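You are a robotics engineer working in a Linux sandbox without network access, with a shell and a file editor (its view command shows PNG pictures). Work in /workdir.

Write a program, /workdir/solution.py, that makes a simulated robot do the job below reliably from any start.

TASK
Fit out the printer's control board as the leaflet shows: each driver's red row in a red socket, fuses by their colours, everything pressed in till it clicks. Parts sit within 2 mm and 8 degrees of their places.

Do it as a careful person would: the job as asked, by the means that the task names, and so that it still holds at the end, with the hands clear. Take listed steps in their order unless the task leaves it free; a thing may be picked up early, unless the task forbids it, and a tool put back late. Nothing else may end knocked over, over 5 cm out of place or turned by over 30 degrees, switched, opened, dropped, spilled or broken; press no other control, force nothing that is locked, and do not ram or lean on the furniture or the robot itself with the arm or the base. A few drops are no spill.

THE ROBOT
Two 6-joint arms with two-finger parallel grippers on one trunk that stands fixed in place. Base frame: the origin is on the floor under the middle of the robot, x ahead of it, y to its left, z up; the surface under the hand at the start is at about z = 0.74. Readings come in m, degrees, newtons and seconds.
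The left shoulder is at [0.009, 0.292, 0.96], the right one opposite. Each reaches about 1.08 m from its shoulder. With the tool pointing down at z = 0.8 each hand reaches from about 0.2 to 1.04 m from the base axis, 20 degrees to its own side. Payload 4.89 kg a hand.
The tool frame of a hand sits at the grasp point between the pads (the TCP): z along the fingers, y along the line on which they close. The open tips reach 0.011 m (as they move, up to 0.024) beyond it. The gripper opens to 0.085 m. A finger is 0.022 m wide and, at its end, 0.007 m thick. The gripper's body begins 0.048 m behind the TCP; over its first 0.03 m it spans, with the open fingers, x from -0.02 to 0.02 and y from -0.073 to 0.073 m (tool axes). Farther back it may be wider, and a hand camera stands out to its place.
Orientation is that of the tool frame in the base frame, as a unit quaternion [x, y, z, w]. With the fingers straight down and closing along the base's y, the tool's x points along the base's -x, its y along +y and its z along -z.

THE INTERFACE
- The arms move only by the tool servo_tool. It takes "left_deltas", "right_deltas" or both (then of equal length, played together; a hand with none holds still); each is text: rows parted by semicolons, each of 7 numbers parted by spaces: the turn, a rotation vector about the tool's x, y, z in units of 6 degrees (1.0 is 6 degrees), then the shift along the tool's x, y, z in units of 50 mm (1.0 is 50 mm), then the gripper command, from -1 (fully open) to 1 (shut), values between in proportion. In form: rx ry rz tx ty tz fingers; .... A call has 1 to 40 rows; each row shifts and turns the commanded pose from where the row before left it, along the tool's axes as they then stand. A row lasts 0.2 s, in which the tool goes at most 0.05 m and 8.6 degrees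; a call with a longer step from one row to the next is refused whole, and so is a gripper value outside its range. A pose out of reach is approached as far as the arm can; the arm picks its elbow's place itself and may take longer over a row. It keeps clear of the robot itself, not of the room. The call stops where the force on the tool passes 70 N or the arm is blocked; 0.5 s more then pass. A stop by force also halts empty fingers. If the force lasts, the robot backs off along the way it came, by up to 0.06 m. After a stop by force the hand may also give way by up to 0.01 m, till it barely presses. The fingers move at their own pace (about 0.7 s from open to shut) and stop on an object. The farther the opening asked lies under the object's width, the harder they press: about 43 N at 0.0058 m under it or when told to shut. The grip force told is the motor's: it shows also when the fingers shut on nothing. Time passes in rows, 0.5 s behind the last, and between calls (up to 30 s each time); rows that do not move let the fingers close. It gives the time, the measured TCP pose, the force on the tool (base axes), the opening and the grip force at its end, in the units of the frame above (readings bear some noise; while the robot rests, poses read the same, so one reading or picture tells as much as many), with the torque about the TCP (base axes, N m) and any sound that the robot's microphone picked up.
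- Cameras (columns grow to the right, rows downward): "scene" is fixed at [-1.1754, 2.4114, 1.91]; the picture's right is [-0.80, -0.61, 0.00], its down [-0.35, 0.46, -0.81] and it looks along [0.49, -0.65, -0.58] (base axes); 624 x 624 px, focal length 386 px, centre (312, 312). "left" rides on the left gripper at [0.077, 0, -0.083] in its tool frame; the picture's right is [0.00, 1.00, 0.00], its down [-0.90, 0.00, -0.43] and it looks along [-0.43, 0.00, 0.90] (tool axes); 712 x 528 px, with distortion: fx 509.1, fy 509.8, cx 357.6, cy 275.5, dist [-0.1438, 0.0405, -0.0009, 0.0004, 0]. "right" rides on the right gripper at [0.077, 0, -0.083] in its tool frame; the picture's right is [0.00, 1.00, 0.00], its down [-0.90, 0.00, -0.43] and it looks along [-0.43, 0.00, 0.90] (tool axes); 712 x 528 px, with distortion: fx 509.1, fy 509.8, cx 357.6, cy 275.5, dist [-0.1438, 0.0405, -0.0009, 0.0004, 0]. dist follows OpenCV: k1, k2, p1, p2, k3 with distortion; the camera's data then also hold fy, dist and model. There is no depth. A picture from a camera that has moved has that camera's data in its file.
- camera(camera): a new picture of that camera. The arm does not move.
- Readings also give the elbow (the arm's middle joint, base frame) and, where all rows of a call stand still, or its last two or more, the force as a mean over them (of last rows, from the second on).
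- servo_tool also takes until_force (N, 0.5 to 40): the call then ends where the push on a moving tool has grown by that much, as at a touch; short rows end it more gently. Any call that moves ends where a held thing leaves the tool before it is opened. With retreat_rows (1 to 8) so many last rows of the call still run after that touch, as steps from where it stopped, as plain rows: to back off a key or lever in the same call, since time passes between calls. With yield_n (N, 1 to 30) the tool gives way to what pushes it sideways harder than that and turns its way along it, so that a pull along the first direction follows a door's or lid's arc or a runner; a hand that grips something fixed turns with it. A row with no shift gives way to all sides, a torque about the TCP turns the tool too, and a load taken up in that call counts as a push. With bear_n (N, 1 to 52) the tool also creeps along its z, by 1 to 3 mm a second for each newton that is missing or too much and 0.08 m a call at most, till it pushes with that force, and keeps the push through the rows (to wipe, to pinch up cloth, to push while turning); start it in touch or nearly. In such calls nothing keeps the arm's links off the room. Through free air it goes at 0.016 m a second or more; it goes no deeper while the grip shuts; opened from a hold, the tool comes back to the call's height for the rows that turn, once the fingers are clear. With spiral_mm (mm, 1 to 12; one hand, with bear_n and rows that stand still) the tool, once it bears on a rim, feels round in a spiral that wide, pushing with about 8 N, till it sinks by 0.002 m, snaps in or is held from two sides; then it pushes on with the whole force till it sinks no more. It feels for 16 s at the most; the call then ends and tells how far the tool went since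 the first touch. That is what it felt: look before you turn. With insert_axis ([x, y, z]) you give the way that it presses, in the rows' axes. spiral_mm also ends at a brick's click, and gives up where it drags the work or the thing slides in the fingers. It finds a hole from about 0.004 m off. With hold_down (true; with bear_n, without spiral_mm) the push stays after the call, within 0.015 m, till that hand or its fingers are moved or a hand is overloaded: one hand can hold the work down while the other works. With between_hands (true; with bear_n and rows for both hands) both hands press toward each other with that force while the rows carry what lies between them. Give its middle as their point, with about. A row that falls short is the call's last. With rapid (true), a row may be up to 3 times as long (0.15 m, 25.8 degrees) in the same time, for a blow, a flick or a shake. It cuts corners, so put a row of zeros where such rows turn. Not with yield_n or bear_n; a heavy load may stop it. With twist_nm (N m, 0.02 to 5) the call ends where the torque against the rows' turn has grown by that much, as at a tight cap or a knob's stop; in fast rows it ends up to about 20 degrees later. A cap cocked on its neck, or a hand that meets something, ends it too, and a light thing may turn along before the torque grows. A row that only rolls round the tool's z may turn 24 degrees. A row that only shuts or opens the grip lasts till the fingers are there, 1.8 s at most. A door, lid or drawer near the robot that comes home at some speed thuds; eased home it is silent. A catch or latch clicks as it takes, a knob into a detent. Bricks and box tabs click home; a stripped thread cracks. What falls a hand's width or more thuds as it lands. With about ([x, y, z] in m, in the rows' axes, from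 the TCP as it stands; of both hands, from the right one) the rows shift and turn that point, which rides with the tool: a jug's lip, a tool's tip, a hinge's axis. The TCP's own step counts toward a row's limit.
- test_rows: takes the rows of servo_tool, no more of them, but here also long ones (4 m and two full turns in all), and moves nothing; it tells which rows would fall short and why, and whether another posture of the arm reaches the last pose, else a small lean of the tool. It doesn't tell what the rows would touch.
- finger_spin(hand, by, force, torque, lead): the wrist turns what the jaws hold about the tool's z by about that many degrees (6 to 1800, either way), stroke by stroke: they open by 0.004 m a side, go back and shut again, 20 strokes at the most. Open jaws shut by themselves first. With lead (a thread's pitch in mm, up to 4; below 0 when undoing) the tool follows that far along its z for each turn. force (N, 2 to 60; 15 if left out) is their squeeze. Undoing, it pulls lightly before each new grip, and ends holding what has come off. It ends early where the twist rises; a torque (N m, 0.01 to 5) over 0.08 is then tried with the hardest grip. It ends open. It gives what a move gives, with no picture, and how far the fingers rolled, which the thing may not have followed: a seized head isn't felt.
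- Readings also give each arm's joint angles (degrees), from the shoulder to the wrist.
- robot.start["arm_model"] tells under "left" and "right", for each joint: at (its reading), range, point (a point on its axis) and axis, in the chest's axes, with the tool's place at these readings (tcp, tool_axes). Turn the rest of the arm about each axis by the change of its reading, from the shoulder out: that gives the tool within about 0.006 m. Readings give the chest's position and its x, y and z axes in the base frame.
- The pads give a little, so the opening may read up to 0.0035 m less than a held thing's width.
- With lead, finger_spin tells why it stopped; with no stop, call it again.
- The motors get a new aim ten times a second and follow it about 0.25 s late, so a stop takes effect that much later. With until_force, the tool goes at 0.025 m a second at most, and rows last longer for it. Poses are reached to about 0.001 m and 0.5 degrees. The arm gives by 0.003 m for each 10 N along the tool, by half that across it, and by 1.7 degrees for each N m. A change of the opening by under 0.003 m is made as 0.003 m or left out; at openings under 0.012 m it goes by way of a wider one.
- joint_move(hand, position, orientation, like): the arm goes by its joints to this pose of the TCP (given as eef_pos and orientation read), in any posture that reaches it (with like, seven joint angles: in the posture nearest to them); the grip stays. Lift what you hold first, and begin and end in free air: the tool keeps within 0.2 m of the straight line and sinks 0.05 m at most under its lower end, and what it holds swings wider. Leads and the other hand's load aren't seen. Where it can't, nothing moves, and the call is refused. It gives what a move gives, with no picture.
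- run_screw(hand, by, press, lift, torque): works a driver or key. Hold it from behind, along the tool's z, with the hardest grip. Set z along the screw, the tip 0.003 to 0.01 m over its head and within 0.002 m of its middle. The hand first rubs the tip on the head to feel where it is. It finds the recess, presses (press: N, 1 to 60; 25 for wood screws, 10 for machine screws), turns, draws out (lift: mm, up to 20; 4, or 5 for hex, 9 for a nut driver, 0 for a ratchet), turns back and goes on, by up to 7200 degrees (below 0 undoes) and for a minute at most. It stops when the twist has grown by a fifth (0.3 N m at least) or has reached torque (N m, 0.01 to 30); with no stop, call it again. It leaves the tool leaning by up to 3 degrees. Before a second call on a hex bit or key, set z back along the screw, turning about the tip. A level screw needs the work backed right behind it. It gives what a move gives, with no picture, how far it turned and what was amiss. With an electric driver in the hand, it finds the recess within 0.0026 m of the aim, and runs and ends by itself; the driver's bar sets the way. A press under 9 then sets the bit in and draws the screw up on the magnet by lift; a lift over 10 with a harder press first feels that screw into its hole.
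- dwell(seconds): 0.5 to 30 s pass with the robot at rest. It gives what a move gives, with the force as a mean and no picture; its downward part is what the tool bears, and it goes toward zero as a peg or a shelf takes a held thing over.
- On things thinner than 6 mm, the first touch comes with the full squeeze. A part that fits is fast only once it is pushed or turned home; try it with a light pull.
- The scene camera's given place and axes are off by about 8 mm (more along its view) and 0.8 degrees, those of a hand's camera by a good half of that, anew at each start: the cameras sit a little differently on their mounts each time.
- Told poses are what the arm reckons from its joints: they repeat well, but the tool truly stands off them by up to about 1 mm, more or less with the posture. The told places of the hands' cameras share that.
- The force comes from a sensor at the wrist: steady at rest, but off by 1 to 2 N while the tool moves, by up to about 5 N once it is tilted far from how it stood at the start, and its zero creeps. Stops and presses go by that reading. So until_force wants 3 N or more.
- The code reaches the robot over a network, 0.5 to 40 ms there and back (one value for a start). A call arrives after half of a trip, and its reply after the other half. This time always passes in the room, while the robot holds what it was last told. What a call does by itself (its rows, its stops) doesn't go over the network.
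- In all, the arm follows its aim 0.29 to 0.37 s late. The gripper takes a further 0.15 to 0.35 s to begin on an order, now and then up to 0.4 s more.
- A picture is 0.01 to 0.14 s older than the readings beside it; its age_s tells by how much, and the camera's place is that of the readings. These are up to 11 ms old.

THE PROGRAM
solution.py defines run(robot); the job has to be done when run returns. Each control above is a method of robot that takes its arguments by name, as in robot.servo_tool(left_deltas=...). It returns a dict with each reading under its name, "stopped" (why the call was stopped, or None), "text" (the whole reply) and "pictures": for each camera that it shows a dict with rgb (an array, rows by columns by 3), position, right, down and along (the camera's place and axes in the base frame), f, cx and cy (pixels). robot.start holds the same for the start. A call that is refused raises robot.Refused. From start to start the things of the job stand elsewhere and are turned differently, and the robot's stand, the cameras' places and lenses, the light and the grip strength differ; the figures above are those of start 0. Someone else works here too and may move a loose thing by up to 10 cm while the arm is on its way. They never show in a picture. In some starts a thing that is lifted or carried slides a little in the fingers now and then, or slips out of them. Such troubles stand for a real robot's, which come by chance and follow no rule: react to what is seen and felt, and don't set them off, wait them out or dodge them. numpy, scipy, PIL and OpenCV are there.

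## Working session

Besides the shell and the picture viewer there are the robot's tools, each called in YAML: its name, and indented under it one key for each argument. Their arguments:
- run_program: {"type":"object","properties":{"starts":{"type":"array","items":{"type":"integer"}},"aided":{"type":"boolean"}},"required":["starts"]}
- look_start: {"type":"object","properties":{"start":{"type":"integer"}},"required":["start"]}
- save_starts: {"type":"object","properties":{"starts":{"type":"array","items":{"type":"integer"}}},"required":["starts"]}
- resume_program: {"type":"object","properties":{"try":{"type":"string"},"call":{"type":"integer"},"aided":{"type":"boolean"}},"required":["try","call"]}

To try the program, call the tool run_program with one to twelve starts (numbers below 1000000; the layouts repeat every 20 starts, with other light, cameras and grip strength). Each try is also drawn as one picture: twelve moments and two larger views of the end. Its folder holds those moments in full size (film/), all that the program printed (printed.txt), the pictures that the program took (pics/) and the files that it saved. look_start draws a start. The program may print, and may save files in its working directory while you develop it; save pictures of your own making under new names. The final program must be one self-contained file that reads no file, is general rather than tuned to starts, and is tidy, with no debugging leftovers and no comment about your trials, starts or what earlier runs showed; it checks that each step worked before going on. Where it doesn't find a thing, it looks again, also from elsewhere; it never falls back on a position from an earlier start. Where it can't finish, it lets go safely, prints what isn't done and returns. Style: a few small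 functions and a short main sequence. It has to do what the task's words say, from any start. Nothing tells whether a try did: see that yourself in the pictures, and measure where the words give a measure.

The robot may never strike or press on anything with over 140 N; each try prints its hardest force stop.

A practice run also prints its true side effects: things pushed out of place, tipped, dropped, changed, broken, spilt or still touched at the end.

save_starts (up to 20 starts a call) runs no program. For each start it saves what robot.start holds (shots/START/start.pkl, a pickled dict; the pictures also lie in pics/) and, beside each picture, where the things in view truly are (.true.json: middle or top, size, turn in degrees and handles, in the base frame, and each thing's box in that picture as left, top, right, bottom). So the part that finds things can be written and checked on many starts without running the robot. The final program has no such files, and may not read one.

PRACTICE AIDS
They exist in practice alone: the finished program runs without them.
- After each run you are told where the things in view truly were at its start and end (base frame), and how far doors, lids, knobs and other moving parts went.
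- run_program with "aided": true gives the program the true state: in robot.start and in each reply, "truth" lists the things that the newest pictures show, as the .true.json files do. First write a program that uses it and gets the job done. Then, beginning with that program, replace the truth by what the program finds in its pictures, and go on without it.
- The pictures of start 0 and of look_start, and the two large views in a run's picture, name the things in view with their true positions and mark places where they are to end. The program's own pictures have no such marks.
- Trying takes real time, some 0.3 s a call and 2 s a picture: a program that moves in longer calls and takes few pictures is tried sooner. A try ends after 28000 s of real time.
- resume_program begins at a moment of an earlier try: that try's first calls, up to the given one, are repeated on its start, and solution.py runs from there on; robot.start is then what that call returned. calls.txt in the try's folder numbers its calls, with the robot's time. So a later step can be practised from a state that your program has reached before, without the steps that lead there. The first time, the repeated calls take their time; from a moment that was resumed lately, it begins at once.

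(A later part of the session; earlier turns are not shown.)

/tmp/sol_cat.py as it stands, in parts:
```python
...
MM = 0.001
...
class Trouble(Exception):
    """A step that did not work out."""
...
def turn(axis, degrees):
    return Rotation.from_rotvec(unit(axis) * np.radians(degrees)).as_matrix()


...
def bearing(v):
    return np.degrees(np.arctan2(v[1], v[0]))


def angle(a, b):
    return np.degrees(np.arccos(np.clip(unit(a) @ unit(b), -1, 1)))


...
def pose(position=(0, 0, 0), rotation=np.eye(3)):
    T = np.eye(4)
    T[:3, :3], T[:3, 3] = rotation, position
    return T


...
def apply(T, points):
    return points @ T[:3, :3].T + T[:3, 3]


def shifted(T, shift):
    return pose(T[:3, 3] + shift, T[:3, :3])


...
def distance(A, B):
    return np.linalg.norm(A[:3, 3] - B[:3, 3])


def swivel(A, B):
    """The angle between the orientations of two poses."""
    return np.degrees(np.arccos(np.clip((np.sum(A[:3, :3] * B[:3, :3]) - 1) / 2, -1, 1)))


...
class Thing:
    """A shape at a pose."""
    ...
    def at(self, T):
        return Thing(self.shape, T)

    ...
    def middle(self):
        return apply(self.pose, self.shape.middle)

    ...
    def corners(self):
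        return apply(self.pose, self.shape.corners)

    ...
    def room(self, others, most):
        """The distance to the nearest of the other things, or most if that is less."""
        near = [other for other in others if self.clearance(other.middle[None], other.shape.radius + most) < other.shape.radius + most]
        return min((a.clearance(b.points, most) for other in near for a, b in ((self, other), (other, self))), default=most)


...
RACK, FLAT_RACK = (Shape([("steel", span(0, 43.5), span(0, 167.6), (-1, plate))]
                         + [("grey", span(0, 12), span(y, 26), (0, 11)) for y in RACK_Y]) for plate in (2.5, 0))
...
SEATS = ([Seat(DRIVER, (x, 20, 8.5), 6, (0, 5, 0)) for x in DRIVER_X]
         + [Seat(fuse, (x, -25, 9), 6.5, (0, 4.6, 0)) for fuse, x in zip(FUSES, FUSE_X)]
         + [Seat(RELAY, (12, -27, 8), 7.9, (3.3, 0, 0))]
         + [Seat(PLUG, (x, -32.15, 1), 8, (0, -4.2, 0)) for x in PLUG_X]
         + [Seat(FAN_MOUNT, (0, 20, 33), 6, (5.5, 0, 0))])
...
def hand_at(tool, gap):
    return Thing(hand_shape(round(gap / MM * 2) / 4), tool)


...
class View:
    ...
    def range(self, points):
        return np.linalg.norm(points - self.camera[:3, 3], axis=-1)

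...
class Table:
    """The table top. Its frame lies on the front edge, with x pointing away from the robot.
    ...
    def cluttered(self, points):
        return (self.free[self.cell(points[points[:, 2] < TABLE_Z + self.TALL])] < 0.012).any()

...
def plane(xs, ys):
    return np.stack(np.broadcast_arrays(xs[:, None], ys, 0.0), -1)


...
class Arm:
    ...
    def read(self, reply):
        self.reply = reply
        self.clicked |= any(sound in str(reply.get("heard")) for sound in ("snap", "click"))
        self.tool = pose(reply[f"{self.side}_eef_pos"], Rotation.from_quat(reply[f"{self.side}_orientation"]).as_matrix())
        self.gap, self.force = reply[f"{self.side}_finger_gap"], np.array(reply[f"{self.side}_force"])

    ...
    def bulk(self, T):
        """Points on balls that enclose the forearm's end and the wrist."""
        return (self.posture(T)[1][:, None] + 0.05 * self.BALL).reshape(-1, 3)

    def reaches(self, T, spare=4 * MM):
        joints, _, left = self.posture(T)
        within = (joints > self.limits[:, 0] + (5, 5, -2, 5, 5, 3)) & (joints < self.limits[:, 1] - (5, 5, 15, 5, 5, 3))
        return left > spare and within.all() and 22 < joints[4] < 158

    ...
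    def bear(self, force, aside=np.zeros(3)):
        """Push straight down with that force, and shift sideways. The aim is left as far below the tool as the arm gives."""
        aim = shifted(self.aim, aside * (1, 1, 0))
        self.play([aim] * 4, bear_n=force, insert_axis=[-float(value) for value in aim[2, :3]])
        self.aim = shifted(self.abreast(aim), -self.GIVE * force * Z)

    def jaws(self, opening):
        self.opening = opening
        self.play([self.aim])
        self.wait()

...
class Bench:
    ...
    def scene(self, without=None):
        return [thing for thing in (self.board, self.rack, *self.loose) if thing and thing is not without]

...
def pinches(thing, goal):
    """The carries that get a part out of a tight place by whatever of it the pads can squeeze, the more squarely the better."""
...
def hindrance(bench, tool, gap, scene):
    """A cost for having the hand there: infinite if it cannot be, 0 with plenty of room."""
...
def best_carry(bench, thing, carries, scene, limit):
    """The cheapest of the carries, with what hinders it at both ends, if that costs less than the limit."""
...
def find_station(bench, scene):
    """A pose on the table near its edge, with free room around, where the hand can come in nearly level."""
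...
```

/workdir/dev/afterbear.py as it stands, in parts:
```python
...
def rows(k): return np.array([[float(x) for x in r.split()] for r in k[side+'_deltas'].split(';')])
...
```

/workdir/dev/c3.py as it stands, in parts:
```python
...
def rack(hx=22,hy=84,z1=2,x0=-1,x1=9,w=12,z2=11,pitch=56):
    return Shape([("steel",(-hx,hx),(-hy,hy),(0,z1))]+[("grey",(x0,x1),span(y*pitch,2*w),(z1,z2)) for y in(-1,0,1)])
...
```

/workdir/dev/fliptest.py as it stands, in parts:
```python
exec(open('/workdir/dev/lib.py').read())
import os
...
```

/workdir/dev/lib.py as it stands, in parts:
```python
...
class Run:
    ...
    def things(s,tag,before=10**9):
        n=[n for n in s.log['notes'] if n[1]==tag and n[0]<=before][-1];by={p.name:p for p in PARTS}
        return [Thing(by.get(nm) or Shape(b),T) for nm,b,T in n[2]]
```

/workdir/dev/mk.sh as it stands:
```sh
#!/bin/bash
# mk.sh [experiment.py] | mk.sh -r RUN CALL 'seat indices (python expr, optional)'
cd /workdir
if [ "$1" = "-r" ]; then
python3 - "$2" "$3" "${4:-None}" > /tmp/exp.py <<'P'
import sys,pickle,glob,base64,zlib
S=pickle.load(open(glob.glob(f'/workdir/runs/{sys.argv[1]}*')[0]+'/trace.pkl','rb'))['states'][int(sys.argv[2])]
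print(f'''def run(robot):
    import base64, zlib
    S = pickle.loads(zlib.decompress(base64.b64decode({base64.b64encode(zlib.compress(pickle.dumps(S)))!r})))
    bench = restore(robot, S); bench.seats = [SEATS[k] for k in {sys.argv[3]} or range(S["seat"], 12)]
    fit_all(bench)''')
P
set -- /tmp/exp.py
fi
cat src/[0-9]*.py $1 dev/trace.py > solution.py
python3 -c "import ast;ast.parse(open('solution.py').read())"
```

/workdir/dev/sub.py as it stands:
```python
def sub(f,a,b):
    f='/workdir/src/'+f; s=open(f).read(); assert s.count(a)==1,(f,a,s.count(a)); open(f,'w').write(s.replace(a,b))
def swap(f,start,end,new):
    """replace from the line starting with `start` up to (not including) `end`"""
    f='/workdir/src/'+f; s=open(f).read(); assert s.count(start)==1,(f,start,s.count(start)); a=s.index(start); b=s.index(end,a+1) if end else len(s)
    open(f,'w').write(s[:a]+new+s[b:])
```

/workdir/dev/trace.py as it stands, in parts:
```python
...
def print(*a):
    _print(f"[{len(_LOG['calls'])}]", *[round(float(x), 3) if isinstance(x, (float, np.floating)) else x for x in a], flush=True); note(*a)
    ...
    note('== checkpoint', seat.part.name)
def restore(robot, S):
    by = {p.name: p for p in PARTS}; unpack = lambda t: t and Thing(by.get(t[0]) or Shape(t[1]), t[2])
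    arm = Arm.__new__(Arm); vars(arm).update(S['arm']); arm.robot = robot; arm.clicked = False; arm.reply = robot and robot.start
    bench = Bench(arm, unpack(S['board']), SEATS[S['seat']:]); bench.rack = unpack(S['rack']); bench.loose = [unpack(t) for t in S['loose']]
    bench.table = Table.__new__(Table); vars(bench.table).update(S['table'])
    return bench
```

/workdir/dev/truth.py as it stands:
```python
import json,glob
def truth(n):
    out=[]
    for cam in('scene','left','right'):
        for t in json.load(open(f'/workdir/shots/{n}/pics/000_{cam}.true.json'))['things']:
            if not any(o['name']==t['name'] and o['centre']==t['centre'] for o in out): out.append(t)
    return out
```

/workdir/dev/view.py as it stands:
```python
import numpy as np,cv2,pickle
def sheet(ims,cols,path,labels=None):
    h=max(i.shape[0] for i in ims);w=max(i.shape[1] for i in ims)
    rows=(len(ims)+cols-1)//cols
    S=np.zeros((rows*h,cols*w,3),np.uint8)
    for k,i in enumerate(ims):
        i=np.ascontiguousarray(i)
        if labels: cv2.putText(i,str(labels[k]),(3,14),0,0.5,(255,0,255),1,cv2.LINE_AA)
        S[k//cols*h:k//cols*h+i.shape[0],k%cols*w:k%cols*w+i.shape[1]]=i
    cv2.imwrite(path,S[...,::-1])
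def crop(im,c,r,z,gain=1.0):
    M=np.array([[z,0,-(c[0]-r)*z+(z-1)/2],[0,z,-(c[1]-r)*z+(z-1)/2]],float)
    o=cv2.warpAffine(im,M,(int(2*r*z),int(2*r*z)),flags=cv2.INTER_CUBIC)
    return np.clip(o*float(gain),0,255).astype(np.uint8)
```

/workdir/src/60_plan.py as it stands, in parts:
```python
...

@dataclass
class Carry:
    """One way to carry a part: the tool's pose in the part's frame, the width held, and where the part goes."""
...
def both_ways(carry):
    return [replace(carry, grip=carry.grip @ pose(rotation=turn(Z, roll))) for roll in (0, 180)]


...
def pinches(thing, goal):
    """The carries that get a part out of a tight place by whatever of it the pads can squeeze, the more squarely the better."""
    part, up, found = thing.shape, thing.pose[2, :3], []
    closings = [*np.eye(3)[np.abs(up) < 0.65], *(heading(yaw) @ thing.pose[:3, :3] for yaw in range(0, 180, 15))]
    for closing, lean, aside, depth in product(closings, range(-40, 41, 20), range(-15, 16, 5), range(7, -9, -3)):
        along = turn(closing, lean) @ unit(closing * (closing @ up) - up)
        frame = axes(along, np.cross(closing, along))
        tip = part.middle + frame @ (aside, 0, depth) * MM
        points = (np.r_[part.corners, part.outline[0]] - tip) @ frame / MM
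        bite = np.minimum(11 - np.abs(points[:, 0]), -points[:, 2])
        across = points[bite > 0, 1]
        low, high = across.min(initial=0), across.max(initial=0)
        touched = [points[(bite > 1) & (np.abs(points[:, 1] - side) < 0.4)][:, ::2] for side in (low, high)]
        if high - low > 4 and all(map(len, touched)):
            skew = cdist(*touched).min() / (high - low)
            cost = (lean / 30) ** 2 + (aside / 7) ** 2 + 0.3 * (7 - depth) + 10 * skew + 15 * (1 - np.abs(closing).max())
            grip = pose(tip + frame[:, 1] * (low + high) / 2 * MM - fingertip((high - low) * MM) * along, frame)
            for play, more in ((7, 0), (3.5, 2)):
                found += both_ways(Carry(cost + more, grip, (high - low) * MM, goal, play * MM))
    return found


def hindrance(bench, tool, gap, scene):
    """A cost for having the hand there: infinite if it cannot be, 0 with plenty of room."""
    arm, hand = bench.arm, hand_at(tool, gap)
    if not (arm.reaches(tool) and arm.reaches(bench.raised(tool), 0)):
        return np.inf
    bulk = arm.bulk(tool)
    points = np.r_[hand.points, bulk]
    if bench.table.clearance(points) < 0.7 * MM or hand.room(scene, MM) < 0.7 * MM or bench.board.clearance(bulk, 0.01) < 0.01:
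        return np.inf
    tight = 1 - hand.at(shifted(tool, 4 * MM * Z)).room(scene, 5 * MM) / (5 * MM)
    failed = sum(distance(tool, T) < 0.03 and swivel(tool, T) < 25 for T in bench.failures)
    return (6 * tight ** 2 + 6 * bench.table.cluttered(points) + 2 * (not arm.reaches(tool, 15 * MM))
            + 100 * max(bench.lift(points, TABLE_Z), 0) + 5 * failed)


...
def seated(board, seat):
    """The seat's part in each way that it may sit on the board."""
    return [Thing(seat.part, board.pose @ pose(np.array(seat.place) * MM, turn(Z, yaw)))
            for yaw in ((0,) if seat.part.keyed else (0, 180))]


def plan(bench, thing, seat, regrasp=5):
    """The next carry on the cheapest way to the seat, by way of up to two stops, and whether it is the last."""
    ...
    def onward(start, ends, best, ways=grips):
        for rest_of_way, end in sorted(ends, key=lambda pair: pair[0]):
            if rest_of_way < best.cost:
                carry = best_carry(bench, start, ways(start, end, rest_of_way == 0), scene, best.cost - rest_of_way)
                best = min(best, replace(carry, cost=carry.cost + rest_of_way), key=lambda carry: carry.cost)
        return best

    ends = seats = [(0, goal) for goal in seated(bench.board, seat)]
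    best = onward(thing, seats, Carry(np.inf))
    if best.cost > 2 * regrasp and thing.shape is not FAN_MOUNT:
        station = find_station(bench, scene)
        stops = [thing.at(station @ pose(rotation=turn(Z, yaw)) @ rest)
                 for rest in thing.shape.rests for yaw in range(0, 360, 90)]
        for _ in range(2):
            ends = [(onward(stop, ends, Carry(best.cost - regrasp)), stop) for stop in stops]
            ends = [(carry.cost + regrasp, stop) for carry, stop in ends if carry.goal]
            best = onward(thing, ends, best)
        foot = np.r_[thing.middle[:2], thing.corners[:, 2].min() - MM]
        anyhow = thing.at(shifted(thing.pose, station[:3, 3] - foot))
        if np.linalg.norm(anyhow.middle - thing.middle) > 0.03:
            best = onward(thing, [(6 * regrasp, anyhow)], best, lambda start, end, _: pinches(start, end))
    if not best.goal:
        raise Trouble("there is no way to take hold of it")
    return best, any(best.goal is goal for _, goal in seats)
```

View /workdir/v/a.png

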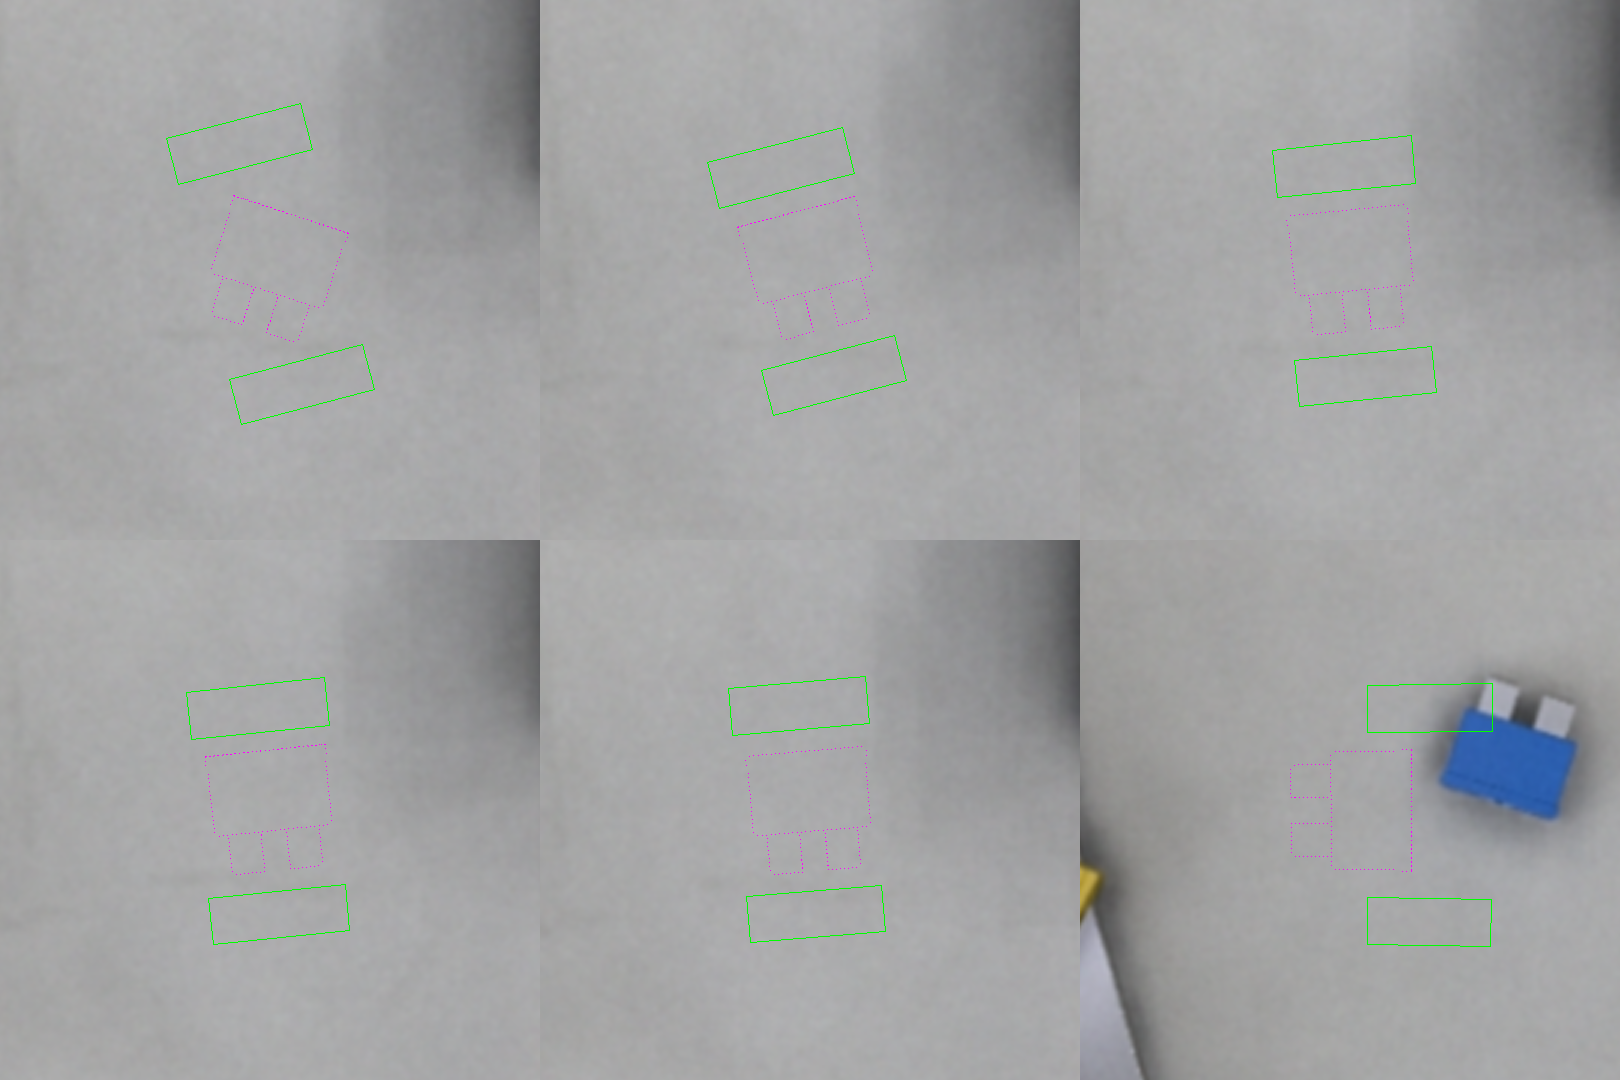

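```bash
cd /workdir; cat > /tmp/e.py <<'E'
exec(open('/workdir/dev/sub.py').read())
sub('60_plan.py','''    failed = sum(distance(tool, T) < 0.03 and swivel(tool, T) < 25 for T in bench.failures)
    return (6 * tight ** 2 + 6 * bench.table.cluttered(points) + 2 * (not arm.reaches(tool, 15 * MM))
''','''    on_plate = bench.rack is not None and hand.room([Thing(RACK, bench.rack.pose)], MM) < 0.7 * MM
    failed = sum(distance(tool, T) < 0.03 and swivel(tool, T @ roll) < 25 for T, roll in product(bench.failures, ROLLS))
    return (6 * tight ** 2 + 6 * bench.table.cluttered(points) + 8 * on_plate + 2 * (not arm.reaches(tool, 15 * MM))
''')
sub('60_plan.py','''carry.grip @ pose(rotation=turn(Z, roll))) for roll in (0, 180)]''','''carry.grip @ roll) for roll in ROLLS]''')
sub('60_plan.py','''    return [Thing(seat.part, board.pose @ pose(np.array(seat.place) * MM, turn(Z, yaw)))
            for yaw in ((0,) if seat.part.keyed else (0, 180))]''','''    thing = Thing(seat.part, board.pose @ pose(np.array(seat.place) * MM))
    return [thing] if seat.part.keyed else [thing, thing.reversed]''')
sub('60_plan.py','''@dataclass
class Carry:''','''ROLLS = pose(), pose(rotation=turn(Z, 180))


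@dataclass
class Carry:''')
E
python3 /tmp/e.py; cat > /tmp/a.py <<'E'
exec(open('/workdir/dev/lib.py').read())
tr=open('/workdir/dev/trace.py').read(); exec(tr[tr.index('def restore'):])
R=Run('032_start26')
for s,n in ((0,15),(59,65),(106,112),(155,161)):
  S=R.log['states'][s]
  b=restore(None,S); b.table.cells=apply(b.table.pose, plane(np.arange(0, b.table.back, Table.CELL), np.arange(-0.5, 0.5, Table.CELL)))
  th=R.things('inspect',n)[0]; b.loose=[t for t in b.loose if t.shape is not th.shape]+[th]
  for dy in (-1,1):
    b.rack=Thing(FLAT_RACK,pose((0.802,-0.3196+dy*MM,0.74),turn(Z,90))); t=time.time()
    try:
        c,last=plan(b,th,SEATS[5]); T=th.pose@c.grip; h=hand_at(T,c.opening)
        print(n,dy,round(c.cost,1),round(c.width*1e3,1),c.play,'tilt',angle(T[:3,2],-Z).round(),'closing',bearing(T[:3,1]).round(),'room %.1f %.1f low %.1f'%(h.room([Thing(RACK,b.rack.pose)],0.01)*1e3,h.room([b.board],0.02)*1e3,h.corners[:,2].min()*1e3-740),round(time.time()-t,1))
    except Trouble as e: print(dy,e,time.time()-t)
E
python3 /tmp/a.py
```

```text
15 -1 35.5 25.2 0.007 tilt 0.0 closing -0.0 room 1.1 8.8 low 2.1 2.7
15 1 36.0 25.2 0.007 tilt 0.0 closing -0.0 room 4.1 4.8 low 2.1 2.9
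65 -1 22.4 19.1 0.007 tilt 2.0 closing -0.0 room 0.7 7.9 low 1.6 1.5
65 1 30.4 19.1 0.007 tilt 2.0 closing -0.0 room 0.0 7.9 low 1.6 2.5
112 -1 30.4 19.1 0.007 tilt 2.0 closing -9.0 room 0.3 2.4 low 1.6 2.6
112 1 30.4 19.1 0.007 tilt 2.0 closing -9.0 room 0.3 2.4 low 1.6 2.7
161 -1 30.4 19.1 0.007 tilt 2.0 closing -9.0 room 0.5 2.1 low 1.6 3.0
161 1 30.4 19.1 0.007 tilt 2.0 closing -9.0 room 0.3 2.1 low 1.6 3.0
```

```bash
cd /workdir; cat > /tmp/e.py <<'E'
exec(open('/workdir/dev/sub.py').read())
sub('60_plan.py','''    on_plate = bench.rack is not None and hand.room([Thing(RACK, bench.rack.pose)], MM) < 0.7 * MM
''','''    on_plate = 1 - hand.room([Thing(RACK, shifted(bench.rack.pose, 2 * MM * Z))], 2 * MM) / (2 * MM) if bench.rack else 0
''')
sub('60_plan.py','''8 * on_plate''','''15 * on_plate''')
E
python3 /tmp/e.py; python3 /tmp/a.py
```

```text
15 -1 36.0 25.2 0.007 tilt 0.0 closing -0.0 room 6.1 4.8 low 2.1 3.0
15 1 36.0 25.2 0.007 tilt 0.0 closing -0.0 room 4.1 4.8 low 2.1 2.9
65 -1 32.8 19.1 0.007 tilt 2.0 closing -0.0 room 0.7 7.9 low 1.6 2.5
65 1 37.4 19.1 0.007 tilt 2.0 closing -0.0 room 0.0 7.9 low 1.6 4.1
112 -1 37.4 19.1 0.007 tilt 2.0 closing -9.0 room 0.3 2.4 low 1.6 4.0
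112 1 37.4 19.1 0.007 tilt 2.0 closing -9.0 room 0.3 2.4 low 1.6 3.6
161 -1 37.4 19.1 0.007 tilt 2.0 closing -9.0 room 0.5 2.1 low 1.6 3.9
161 1 37.4 19.1 0.007 tilt 2.0 closing -9.0 room 0.3 2.1 low 1.6 4.3
```

```bash
cd /workdir; sed -i 's/(bite > 1) & /(bite > 0.7) \& /' src/60_plan.py; python3 /tmp/a.py
```

```text
15 -1 36.0 25.2 0.007 tilt 0.0 closing -0.0 room 6.1 4.8 low 2.1 3.1
15 1 36.0 25.2 0.007 tilt 0.0 closing -0.0 room 4.1 4.8 low 2.1 2.8
65 -1 32.8 19.1 0.007 tilt 2.0 closing -0.0 room 0.7 7.9 low 1.6 2.6
65 1 37.4 19.1 0.007 tilt 2.0 closing -0.0 room 0.0 7.9 low 1.6 4.7
112 -1 37.4 19.1 0.007 tilt 2.0 closing -9.0 room 0.3 2.4 low 1.6 4.6
112 1 37.4 19.1 0.007 tilt 2.0 closing -9.0 room 0.3 2.4 low 1.6 4.6
161 -1 37.4 19.1 0.007 tilt 2.0 closing -9.0 room 0.5 2.1 low 1.6 5.0
161 1 37.4 19.1 0.007 tilt 2.0 closing -9.0 room 0.3 2.1 low 1.6 5.0
```

```bash
cd /workdir; cat > /tmp/b.py <<'E'
exec(open('/workdir/dev/lib.py').read())
tr=open('/workdir/dev/trace.py').read(); exec(tr[tr.index('def restore'):])
R=Run('032_start26')
for s,n in ((59,65),(106,112)):
  S=R.log['states'][s]
  b=restore(None,S); b.table.cells=apply(b.table.pose, plane(np.arange(0, b.table.back, Table.CELL), np.arange(-0.5, 0.5, Table.CELL)))
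  th=R.things('inspect',n)[0]; b.loose=[t for t in b.loose if t.shape is not th.shape]+[th]
  b.rack=Thing(FLAT_RACK,pose((0.802,-0.3196+MM,0.74),turn(Z,90))); rows=[]
  for c in pinches(th,th):
    T=th.pose@c.grip; h=hand_at(T,c.opening)
    if h.corners[:,2].min()<0.7405 or c.play<0.005 or abs(bearing(T[:3,1]))>20: continue
    rows.append((round(bearing(T[:3,1])),round(angle(T[:3,2],-Z)),round(c.cost,1),round(hindrance(b,T,c.opening,b.scene(th)),1),round(c.width*1e3,1),round(h.room([Thing(RACK,b.rack.pose)],0.01)*1e3,1),round(h.room([b.board],0.02)*1e3,1),round(h.corners[:,2].min()*1e3-740,1)))
  rows.sort(key=lambda r:r[2]+r[3])
  for r in rows[:6]: print(n,*r)
E
python3 /tmp/b.py
```

```text
65 0 0 3.4 0.0 19.2 3.8 4.6 1.9
65 0 2 3.5 0.0 19.1 3.6 3.2 1.2
65 0 0 5.0 0.2 19.2 8.8 3.5 1.9
65 0 2 5.0 0.4 19.1 8.6 1.8 1.2
65 0 40 6.0 0.0 12.6 6.3 10.8 0.8
65 0 40 6.3 0.0 12.6 6.5 10.9 1.2
112 -9 40 6.0 0.0 12.6 5.6 7.3 0.7
112 -9 40 6.9 0.0 12.6 5.6 9.2 3.0
112 -15 40 7.3 0.0 13.0 3.6 8.2 3.6
112 -9 2 3.5 3.9 19.1 1.9 1.2 1.2
112 0 40 7.4 0.0 13.2 7.5 11.3 3.6
112 0 0 7.5 0.0 21.5 5.1 4.2 2.0
```

```bash
cd /workdir; cat >> /tmp/b.py <<'E'
  scene=b.scene(th); station=find_station(b,scene); foot=np.r_[th.middle[:2], th.corners[:,2].min()-MM]
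  anyhow=th.at(shifted(th.pose,station[:3,3]-foot))
  c=best_carry(b,th,pinches(th,anyhow),scene,20); print(c.cost,c.width,station[:3,3])
  print(plan(b,th,SEATS[5])[0].cost)
E
python3 /tmp/b.py | grep -v "^65\|^112"
```

```text
9.429945591111775 0.019235923062357562 [ 0.668 -0.136  0.74 ]
37.384406992268524
13.259252787186686 0.012962411799224225 [ 0.668 -0.137  0.74 ]
37.38764016485823
```

```bash
cd /workdir; cat > /tmp/e.py <<'E'
exec(open('/workdir/dev/sub.py').read())
sub('60_plan.py','''        stops = [thing.at(station @ pose(rotation=turn(Z, yaw)) @ rest)
                 for rest in thing.shape.rests for yaw in range(0, 360, 90)]
''','''        places = [station @ pose(rotation=turn(Z, yaw)) for yaw in range(0, 360, 90)]
        stops = [thing.at(place @ rest) for rest in thing.shape.rests for place in places]
''')
sub('60_plan.py','''        foot = np.r_[thing.middle[:2], thing.corners[:, 2].min() - MM]
        anyhow = thing.at(shifted(thing.pose, station[:3, 3] - foot))
        if np.linalg.norm(anyhow.middle - thing.middle) > 0.03:
            best = onward(thing, [(6 * regrasp, anyhow)], best, lambda start, end, _: pinches(start, end))
''','''        foot = np.r_[thing.middle[:2], thing.corners[:, 2].min() - MM]
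        if np.linalg.norm(station[:3, 3] - foot) > 0.03:
            anyhow = [(6 * regrasp, thing.at(place @ shifted(thing.pose, -foot))) for place in places]
            best = onward(thing, anyhow, best, lambda start, end, _: pinches(start, end))
''')
E
python3 /tmp/e.py; python3 /tmp/a.py;  cat >> /tmp/b.py <<'E'
  T=anyhow.pose@c.grip; h=hand_at(T,c.opening); print('clutter',b.table.cluttered(np.r_[h.points,b.arm.bulk(T)]),h.room(scene,0.02), (b.table.free==0).sum())
E
python3 /tmp/b.py | grep -v "^65\|^112"
```

```text
15 -1 36.0 25.2 0.007 tilt 0.0 closing -0.0 room 6.1 4.8 low 2.1 6.1
15 1 36.0 25.2 0.007 tilt 0.0 closing -0.0 room 4.1 4.8 low 2.1 6.0
65 -1 32.8 19.1 0.007 tilt 2.0 closing -0.0 room 0.7 7.9 low 1.6 3.2
65 1 35.2 19.2 0.007 tilt 0.0 closing 0.0 room 8.8 3.5 low 1.9 7.2
112 -1 36.8 13.5 0.007 tilt 40.0 closing -0.0 room 4.1 17.1 low 2.6 11.6
112 1 37.4 19.1 0.007 tilt 2.0 closing -9.0 room 0.3 2.4 low 1.6 11.5
161 -1 36.8 13.5 0.007 tilt 40.0 closing -0.0 room 4.7 16.3 low 2.6 12.2
161 1 37.4 19.1 0.007 tilt 2.0 closing -9.0 room 0.3 2.1 low 1.6 13.0
9.429945591111775 0.019235923062357562 [ 0.668 -0.136  0.74 ]
35.1840123341273
clutter True 0.02 12422
13.259252787186686 0.012962411799224225 [ 0.668 -0.137  0.74 ]
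37.38764016485823
clutter True 0.02 7592
```

```bash
cd /workdir; dev/mk.sh -r 031_start26 440 '[5]'; sed -i 's/^    fit_all(bench)$/    bench.rack = Thing(FLAT_RACK, shifted(bench.rack.pose, 1.5 * MM * Y)); fit_all(bench)/' solution.py; grep -c "FLAT_RACK, shifted" solution.py
```

```text
1
```

resume_program:
  try: "031_start26"
  call: 440
  aided: true

```text
start 26: the program ran to its end; ended at 1273 s after 85 calls; force stops 0; side effects: none; picture: runs/033_start26/film.png
truly, at the start (base frame, m): control unit middle [0.832, -0.16, 0.786], turned -90.0 degrees; stepper driver middle [0.648, -0.14, 0.747], turned -143.0 degrees; stepper driver middle [0.805, 0.025, 0.747], turned -84.0 degrees; stepper driver middle [0.927, -0.045, 0.747], turned 88.0 degrees; stepper driver middle [0.712, -0.01, 0.747], turned 135.0 degrees; stepper driver middle [0.875, 0.028, 0.747], turned -85.0 degrees; red fuse middle [0.867, -0.287, 0.744], turned 133.0 degrees; blue fuse middle [0.787, -0.413, 0.742], turned -33.0 degrees; yellow fuse middle [0.784, -0.332, 0.745], turned 46.0 degrees; relay middle [0.953, -0.359, 0.748], turned -31.0 degrees; terminal plug middle [0.639, -0.288, 0.746], turned -64.0 degrees; terminal plug middle [0.651, -0.21, 0.746], turned 86.0 degrees; fan mount middle [0.716, -0.167, 0.747], turned 91.0 degrees; fuse rack middle [0.802, -0.32, 0.745], turned -90.0 degrees; red tape gun middle [0.816, 0.209, 0.769], turned 10.0 degrees
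truly, at the end (base frame, m): control unit middle [0.832, -0.16, 0.786], turned -90.0 degrees; stepper driver middle [0.852, -0.104, 0.807], turned -90.0 degrees; stepper driver middle [0.852, -0.16, 0.807], turned -90.0 degrees; stepper driver middle [0.852, -0.132, 0.807], turned -90.0 degrees; stepper driver middle [0.852, -0.188, 0.807], turned -90.0 degrees; red fuse middle [0.807, -0.086, 0.805], turned -90.0 degrees; relay middle [0.953, -0.359, 0.748], turned -31.0 degrees; terminal plug middle [0.651, -0.21, 0.746], turned 86.0 degrees; fan mount middle [0.716, -0.167, 0.747], turned 91.0 degrees; red tape gun middle [0.816, 0.209, 0.769], turned 10.0 degrees; fuse rack middle [0.802, -0.32, 0.745], turned -90.0 degrees; shipping carton left bottom flap middle [0.7, 0.625, 0.748], turned to 0.0 degrees (shut 90.0, open 0.0); control board leaflet middle [1.135, -0.136, 0.873], turned -98.0 degrees; shipping carton front bottom flap middle [0.696, 0.595, 0.742], turned to 0.0 degrees (shut 90.0, open 0.0)
truly, parts that move: shipping carton left bottom flap turns from 90 (shut) to 0 (open) degrees: 0 at the start, 0 to 0 on the way, 0 at the end; shipping carton front bottom flap turns from 90 (shut) to 0 (open) degrees: 0 at the start, 0 to 0 on the way, 0 at the end; shipping carton right bottom flap turns from 90 (shut) to 0 (open) degrees: -0 at the start, -0 to -0 on the way, -0 at the end
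[85] cpu 18.99
```

```bash
cd /workdir; grep -v "steer\|hint\|\] part\|fingers \[\|board \[\|refit\|raw\|rack" runs/033_start26/notes.txt | cut -c1-200 | head -24
```

```text
[0] == checkpoint red fuse
[15] inspect 1.071 red fuse [ 867.57 -286.88  742.52] tilt 87.9 xz -1.00 yz -0.00 yaw -32.3 low 0.0 [-0.42  0.3  -0.07]
[15] plan 36.001 25.117 0.0 0.0 red fuse [663.8  -16.14 743.52] tilt 87.9 xz -1.00 yz -0.00 yaw -32.1 low 1.0
[18] lower [ 0.52 -0.22  1.42] [0.  0.1 2. ] None
[20] closed 12.8 25.117 [-1.5  0.8  9.8] [0.32 0.28 1.02] 39.1
[23] lower [-0.49 -0.24  1.6 ] [0.2 0.6 1.3] stopped in row 11 (right hand): the force on the tool changed by as much as was 
[26] == checkpoint red fuse
[32] inspect 1.209 red fuse [665.98 -14.39 742.51] tilt 87.9 xz -1.00 yz 0.00 yaw 0.2 low 0.0 [ 2.19  1.75 -1.  ]
[32] plan 11.622 19.0 0.064 0.0 red fuse [663.8  -16.14 742.5 ] tilt 88.0 xz -1.00 yz 0.00 yaw -179.8 low 0.0
[34] lower [-0.05  0.06  1.5 ] [0.4 0.1 1.3] stopped in row 29 (right hand): the force on the tool changed by as much as was 
[36] closed 19.2 19.0 [0.4 0.1 1.6] [-0.05  0.07 -1.7 ] 38.2
[39] lower [-0.15  0.47  3.12] [0.8 0.  1.6] stopped in row 12 (right hand): the force on the tool changed by as much as was 
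[42] == checkpoint red fuse
[48] inspect 1.22 red fuse [663.93 -15.62 742.52] tilt 88.0 xz -1.00 yz 0.00 yaw -179.0 low 0.0 [0.14 0.52 0.01]
[48] plan 5.119 19.0 78.929 9.0 red fuse [807.17 -85.44 805.5 ] tilt 0.0 xz -0.00 yz 0.00 yaw 90.1 low 55.9
[50] lower [-0.98  0.41  1.74] [0.5 0.6 4.3] None
[52] closed 18.8 19.0 [0.7 0.7 5.5] [-0.98  0.51 -1.86] 39.2
[57] lower [ 0.44 -0.19  0.21] [0.3 0.  1. ] None
[61] lower [-0.  -0.3  7. ] [0.4 0.4 2. ] stopped in row 7 (right hand): the force on the tool changed by as much as was a
[61] rim [ 0.16  4.56 -1.47] [ 0.2  -0.21 -0.11] [0.4 0.4 2. ] 18.8 None [([0.812, -0.085, 0.812], -91.0, 1)]
[66] lower [ 0.6 -0.2  7.6] [ 1.4 -0.2  1.8] stopped in row 8 (right hand): the force on the tool changed by as much as was a
[66] touch [ 0.16  0.49 -0.91] [ 0.34 -0.08 -0.1 ] [ 1.4 -0.2  1.8] 18.8 None [([0.808, -0.086, 0.811], -91.0, 1)]
[67] press 8 [807.6 -97.8 834.7] [-0.7 -1.1  8.4] None [-0.7  0.3] -1.128
[68] press 16 [807.5 -97.8 834.1] [ 0.9 -0.7 15.2] None [-1.12  0.07] -1.728
```

```bash
cd /workdir; cp -r src bak/src_033; cat > dev/exp_stick.py <<'E'


_press, _seen = press, set()
_fit_part = fit_part
def fit_part(bench, seat):
    _seen.clear(); _seen.add(SEATS.index(seat))
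    return _fit_part(bench, seat)
def press(arm, mouth=np.inf):
    if _seen & {0, 3, 5, 7, 8, 9, 10, 11} and mouth < np.inf:
        _seen.clear()
        arm.bear(6); arm.bear(2, (arm.tool - arm.aim)[:3, 3])
        arm.held = None; arm.jaws(arm.gap + 7 * MM)
        raise Trouble("TEST left in the mouth")
    return _press(arm, mouth)
E
dev/mk.sh dev/exp_stick.py
```

```text
(no output)
```

run_program:
  starts: [12,13]
  aided: true

```text
start 12: the program ran to its end; ended at 3902 s after 1685 calls; force stops 0; side effects: none; picture: runs/034_start12/film.png
truly, at the start (base frame, m): control unit middle [0.867, -0.185, 0.786], turned 175.0 degrees; stepper driver middle [0.67, 0.022, 0.747], turned 38.0 degrees; stepper driver middle [0.708, -0.062, 0.747], turned -107.0 degrees; stepper driver middle [0.758, -0.028, 0.747], turned -119.0 degrees; stepper driver middle [0.97, 0.046, 0.747], turned 86.0 degrees; stepper driver middle [0.8, 0.06, 0.747], turned 50.0 degrees; red fuse middle [0.943, -0.292, 0.742], turned 12.0 degrees; blue fuse middle [0.745, -0.41, 0.742], turned 76.0 degrees; yellow fuse middle [0.812, -0.382, 0.742], turned -87.0 degrees; relay middle [0.701, -0.473, 0.748], turned -87.0 degrees; terminal plug middle [0.734, -0.378, 0.746], turned 84.0 degrees; terminal plug middle [0.797, -0.442, 0.746], turned 127.0 degrees; fan mount middle [0.682, -0.193, 0.747], turned 120.0 degrees; fuse rack middle [0.802, -0.32, 0.745], turned -90.0 degrees; red tape gun middle [0.816, 0.209, 0.769], turned 10.0 degrees
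truly, at the end (base frame, m): control unit middle [0.867, -0.185, 0.786], turned 175.0 degrees; stepper driver middle [0.921, -0.21, 0.807], turned 175.0 degrees; stepper driver middle [0.893, -0.207, 0.807], turned 175.0 degrees; stepper driver middle [0.865, -0.205, 0.807], turned 175.0 degrees; stepper driver middle [0.809, -0.2, 0.807], turned 175.0 degrees; stepper driver middle [0.837, -0.202, 0.807], turned 175.0 degrees; red fuse middle [0.943, -0.167, 0.805], turned 175.0 degrees; blue fuse middle [0.917, -0.164, 0.805], turned 175.0 degrees; yellow fuse middle [0.891, -0.162, 0.805], turned 175.0 degrees; relay middle [0.858, -0.157, 0.81], turned -5.0 degrees; terminal plug middle [0.828, -0.149, 0.805], turned 174.0 degrees; terminal plug middle [0.798, -0.146, 0.805], turned 174.0 degrees; fan mount middle [0.865, -0.205, 0.833], turned 175.0 degrees; control board leaflet middle [1.115, -0.219, 0.873], turned -91.0 degrees; fuse rack middle [0.802, -0.32, 0.745], turned -90.0 degrees; red tape gun middle [0.816, 0.209, 0.769], turned 10.0 degrees
truly, parts that move: shipping carton left bottom flap turns from 90 (shut) to 0 (open) degrees: 0 at the start, 0 to 0 on the way, 0 at the end; shipping carton back bottom flap turns from 90 (shut) to 0 (open) degrees: 0 at the start, 0 to 0 on the way, 0 at the end; shipping carton back wall turns from 90 (shut) to 0 (open) degrees: 178 at the start, 178 to 178 on the way, 178 at the end; shipping carton right bottom flap turns from 90 (shut) to 0 (open) degrees: -0 at the start, -0 to -0 on the way, -0 at the end; shipping carton right wall turns from 90 (shut) to 0 (open) degrees: 2 at the start, 2 to 2 on the way, 2 at the end; shipping carton back top flap turns from 90 (shut) to 0 (open) degrees: 0 at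 the start, 0 to 0 on the way, 0 at the end; shipping carton right top flap turns from 90 (shut) to 0 (open) degrees: -0 at the start, -0 to -0 on the way, -0 at the end
[83] driver: it is not in the fingers
[171] driver: TEST left in the mouth
[305] driver: it is not in the fingers
[464] driver: TEST left in the mouth
[533] driver: it is not in the fingers
[584] driver: what the fingers hold is too wide
[635] driver: what the fingers hold is too wide
[686] driver: what the fingers hold is too wide
[737] driver: what the fingers hold is too wide
[788] driver: it is not in the fingers
[952] red fuse: TEST left in the mouth
[1118] yellow fuse: TEST left in the mouth
[1226] relay: TEST left in the mouth
[1373] plug: TEST left in the mouth
[1509] plug: TEST left in the mouth
[1619] fan mount: TEST left in the mouth
[1685] All parts have clicked into their seats.
[1685] cpu 908.055

start 13: the program ran to its end; ended at 2741 s after 1115 calls; force stops 10, the hardest at 89 N; side effects: cb fan on the floor; picture: runs/034_start13/film.png
truly, at the start (base frame, m): control unit middle [0.838, -0.191, 0.786], turned -96.0 degrees; stepper driver middle [0.721, -0.163, 0.747], turned 117.0 degrees; stepper driver middle [0.769, 0.025, 0.747], turned -45.0 degrees; stepper driver middle [0.839, -0.006, 0.747], turned 75.0 degrees; stepper driver middle [0.978, -0.056, 0.747], turned 73.0 degrees; stepper driver middle [0.922, -0.056, 0.747], turned 23.0 degrees; red fuse middle [0.86, -0.385, 0.742], turned 57.0 degrees; blue fuse middle [0.694, -0.224, 0.742], turned 7.0 degrees; yellow fuse middle [0.777, -0.374, 0.745], turned -135.0 degrees; relay middle [0.684, -0.5, 0.748], turned -93.0 degrees; terminal plug middle [0.942, -0.336, 0.746], turned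 49.0 degrees; fan mount middle [0.659, -0.091, 0.747], turned -85.0 degrees; red tape gun middle [0.816, 0.159, 0.769], turned 10.0 degrees; fuse rack middle [0.739, -0.362, 0.745], turned -87.0 degrees; shipping carton right bottom flap middle [0.7, 0.365, 0.744], turned to -0.0 degrees (shut 90.0, open 0.0)
truly, at the end (base frame, m): control unit middle [0.735, -0.172, 0.786], turned -49.0 degrees; stepper driver middle [0.713, -0.116, 0.807], turned -49.0 degrees; stepper driver middle [0.732, -0.137, 0.807], turned -49.0 degrees; stepper driver middle [0.75, -0.158, 0.807], turned -49.0 degrees; stepper driver middle [0.788, -0.2, 0.807], turned -49.0 degrees; stepper driver middle [0.769, -0.179, 0.807], turned -49.0 degrees; red fuse middle [0.668, -0.133, 0.805], turned 131.0 degrees; blue fuse middle [0.685, -0.152, 0.805], turned -49.0 degrees; yellow fuse middle [0.702, -0.172, 0.805], turned -49.0 degrees; relay middle [0.724, -0.198, 0.811], turned -49.0 degrees; terminal plug middle [0.949, -0.232, 0.746], turned -56.0 degrees; terminal plug middle [0.826, -0.154, 0.746], turned 78.0 degrees; fan mount middle [0.378, -0.085, 0.007], turned 129.0 degrees; fuse rack middle [0.739, -0.362, 0.745], turned -87.0 degrees; control board leaflet middle [1.107, -0.316, 0.873], turned -87.0 degrees; red tape gun middle [0.816, 0.161, 0.769], turned 8.0 degrees
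truly, parts that move: shipping carton right bottom flap turns from 90 (shut) to 0 (open) degrees: -0 at the start, -0 to -0 on the way, -0 at the end; shipping carton left bottom flap turns from 90 (shut) to 0 (open) degrees: 0 at the start, 0 to 0 on the way, 0 at the end; shipping carton right wall turns from 90 (shut) to 0 (open) degrees: 2 at the start, 2 to 2 on the way, 2 at the end; shipping carton right top flap turns from 90 (shut) to 0 (open) degrees: -0 at the start, -0 to -0 on the way, -0 at the end; shipping carton back bottom flap turns from 90 (shut) to 0 (open) degrees: 0 at the start, 0 to 0 on the way, 0 at the end
[121] driver: TEST left in the mouth
[403] driver: TEST left in the mouth
[589] red fuse: TEST left in the mouth
[738] yellow fuse: TEST left in the mouth
[840] relay: TEST left in the mouth
[998] plug: TEST left in the mouth
[1045] plug: the board is not where it was
[1095] plug: the way was blocked: stopped in row 16 (right hand): the force on the tool passed its limit at 70 N (the readings are from after the stop); the commanded pose is now the measured one
[1097] plug: the way was blocked: stopped in row 3 (right hand): the force on the tool passed its limit at 89 N (the readings are from after the stop); the commanded pose is now the measured one
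[1099] plug: the way was blocked: stopped in row 3 (right hand): the force on the tool passed its limit at 87 N (the readings are from after the stop); the commanded pose is now the measured one
[1101] plug: the way was blocked: stopped in row 3 (right hand): the force on the tool passed its limit at 88 N (the readings are from after the stop); the commanded pose is now the measured one
[1103] plug: the way was blocked: stopped in row 4 (right hand): the force on the tool passed its limit at 70 N (the readings are from after the stop); the commanded pose is now the measured one
[1105] plug: the way was blocked: stopped in row 3 (right hand): the force on the tool passed its limit at 82 N (the readings are from after the stop); the commanded pose is now the measured one
[1107] plug: the way was blocked: stopped in row 3 (right hand): the force on the tool passed its limit at 81 N (the readings are from after the stop); the commanded pose is now the measured one
[1115] Stopped: the plug could not be fitted. Not fitted: plug, plug, fan mount.
[1115] cpu 541.727
```

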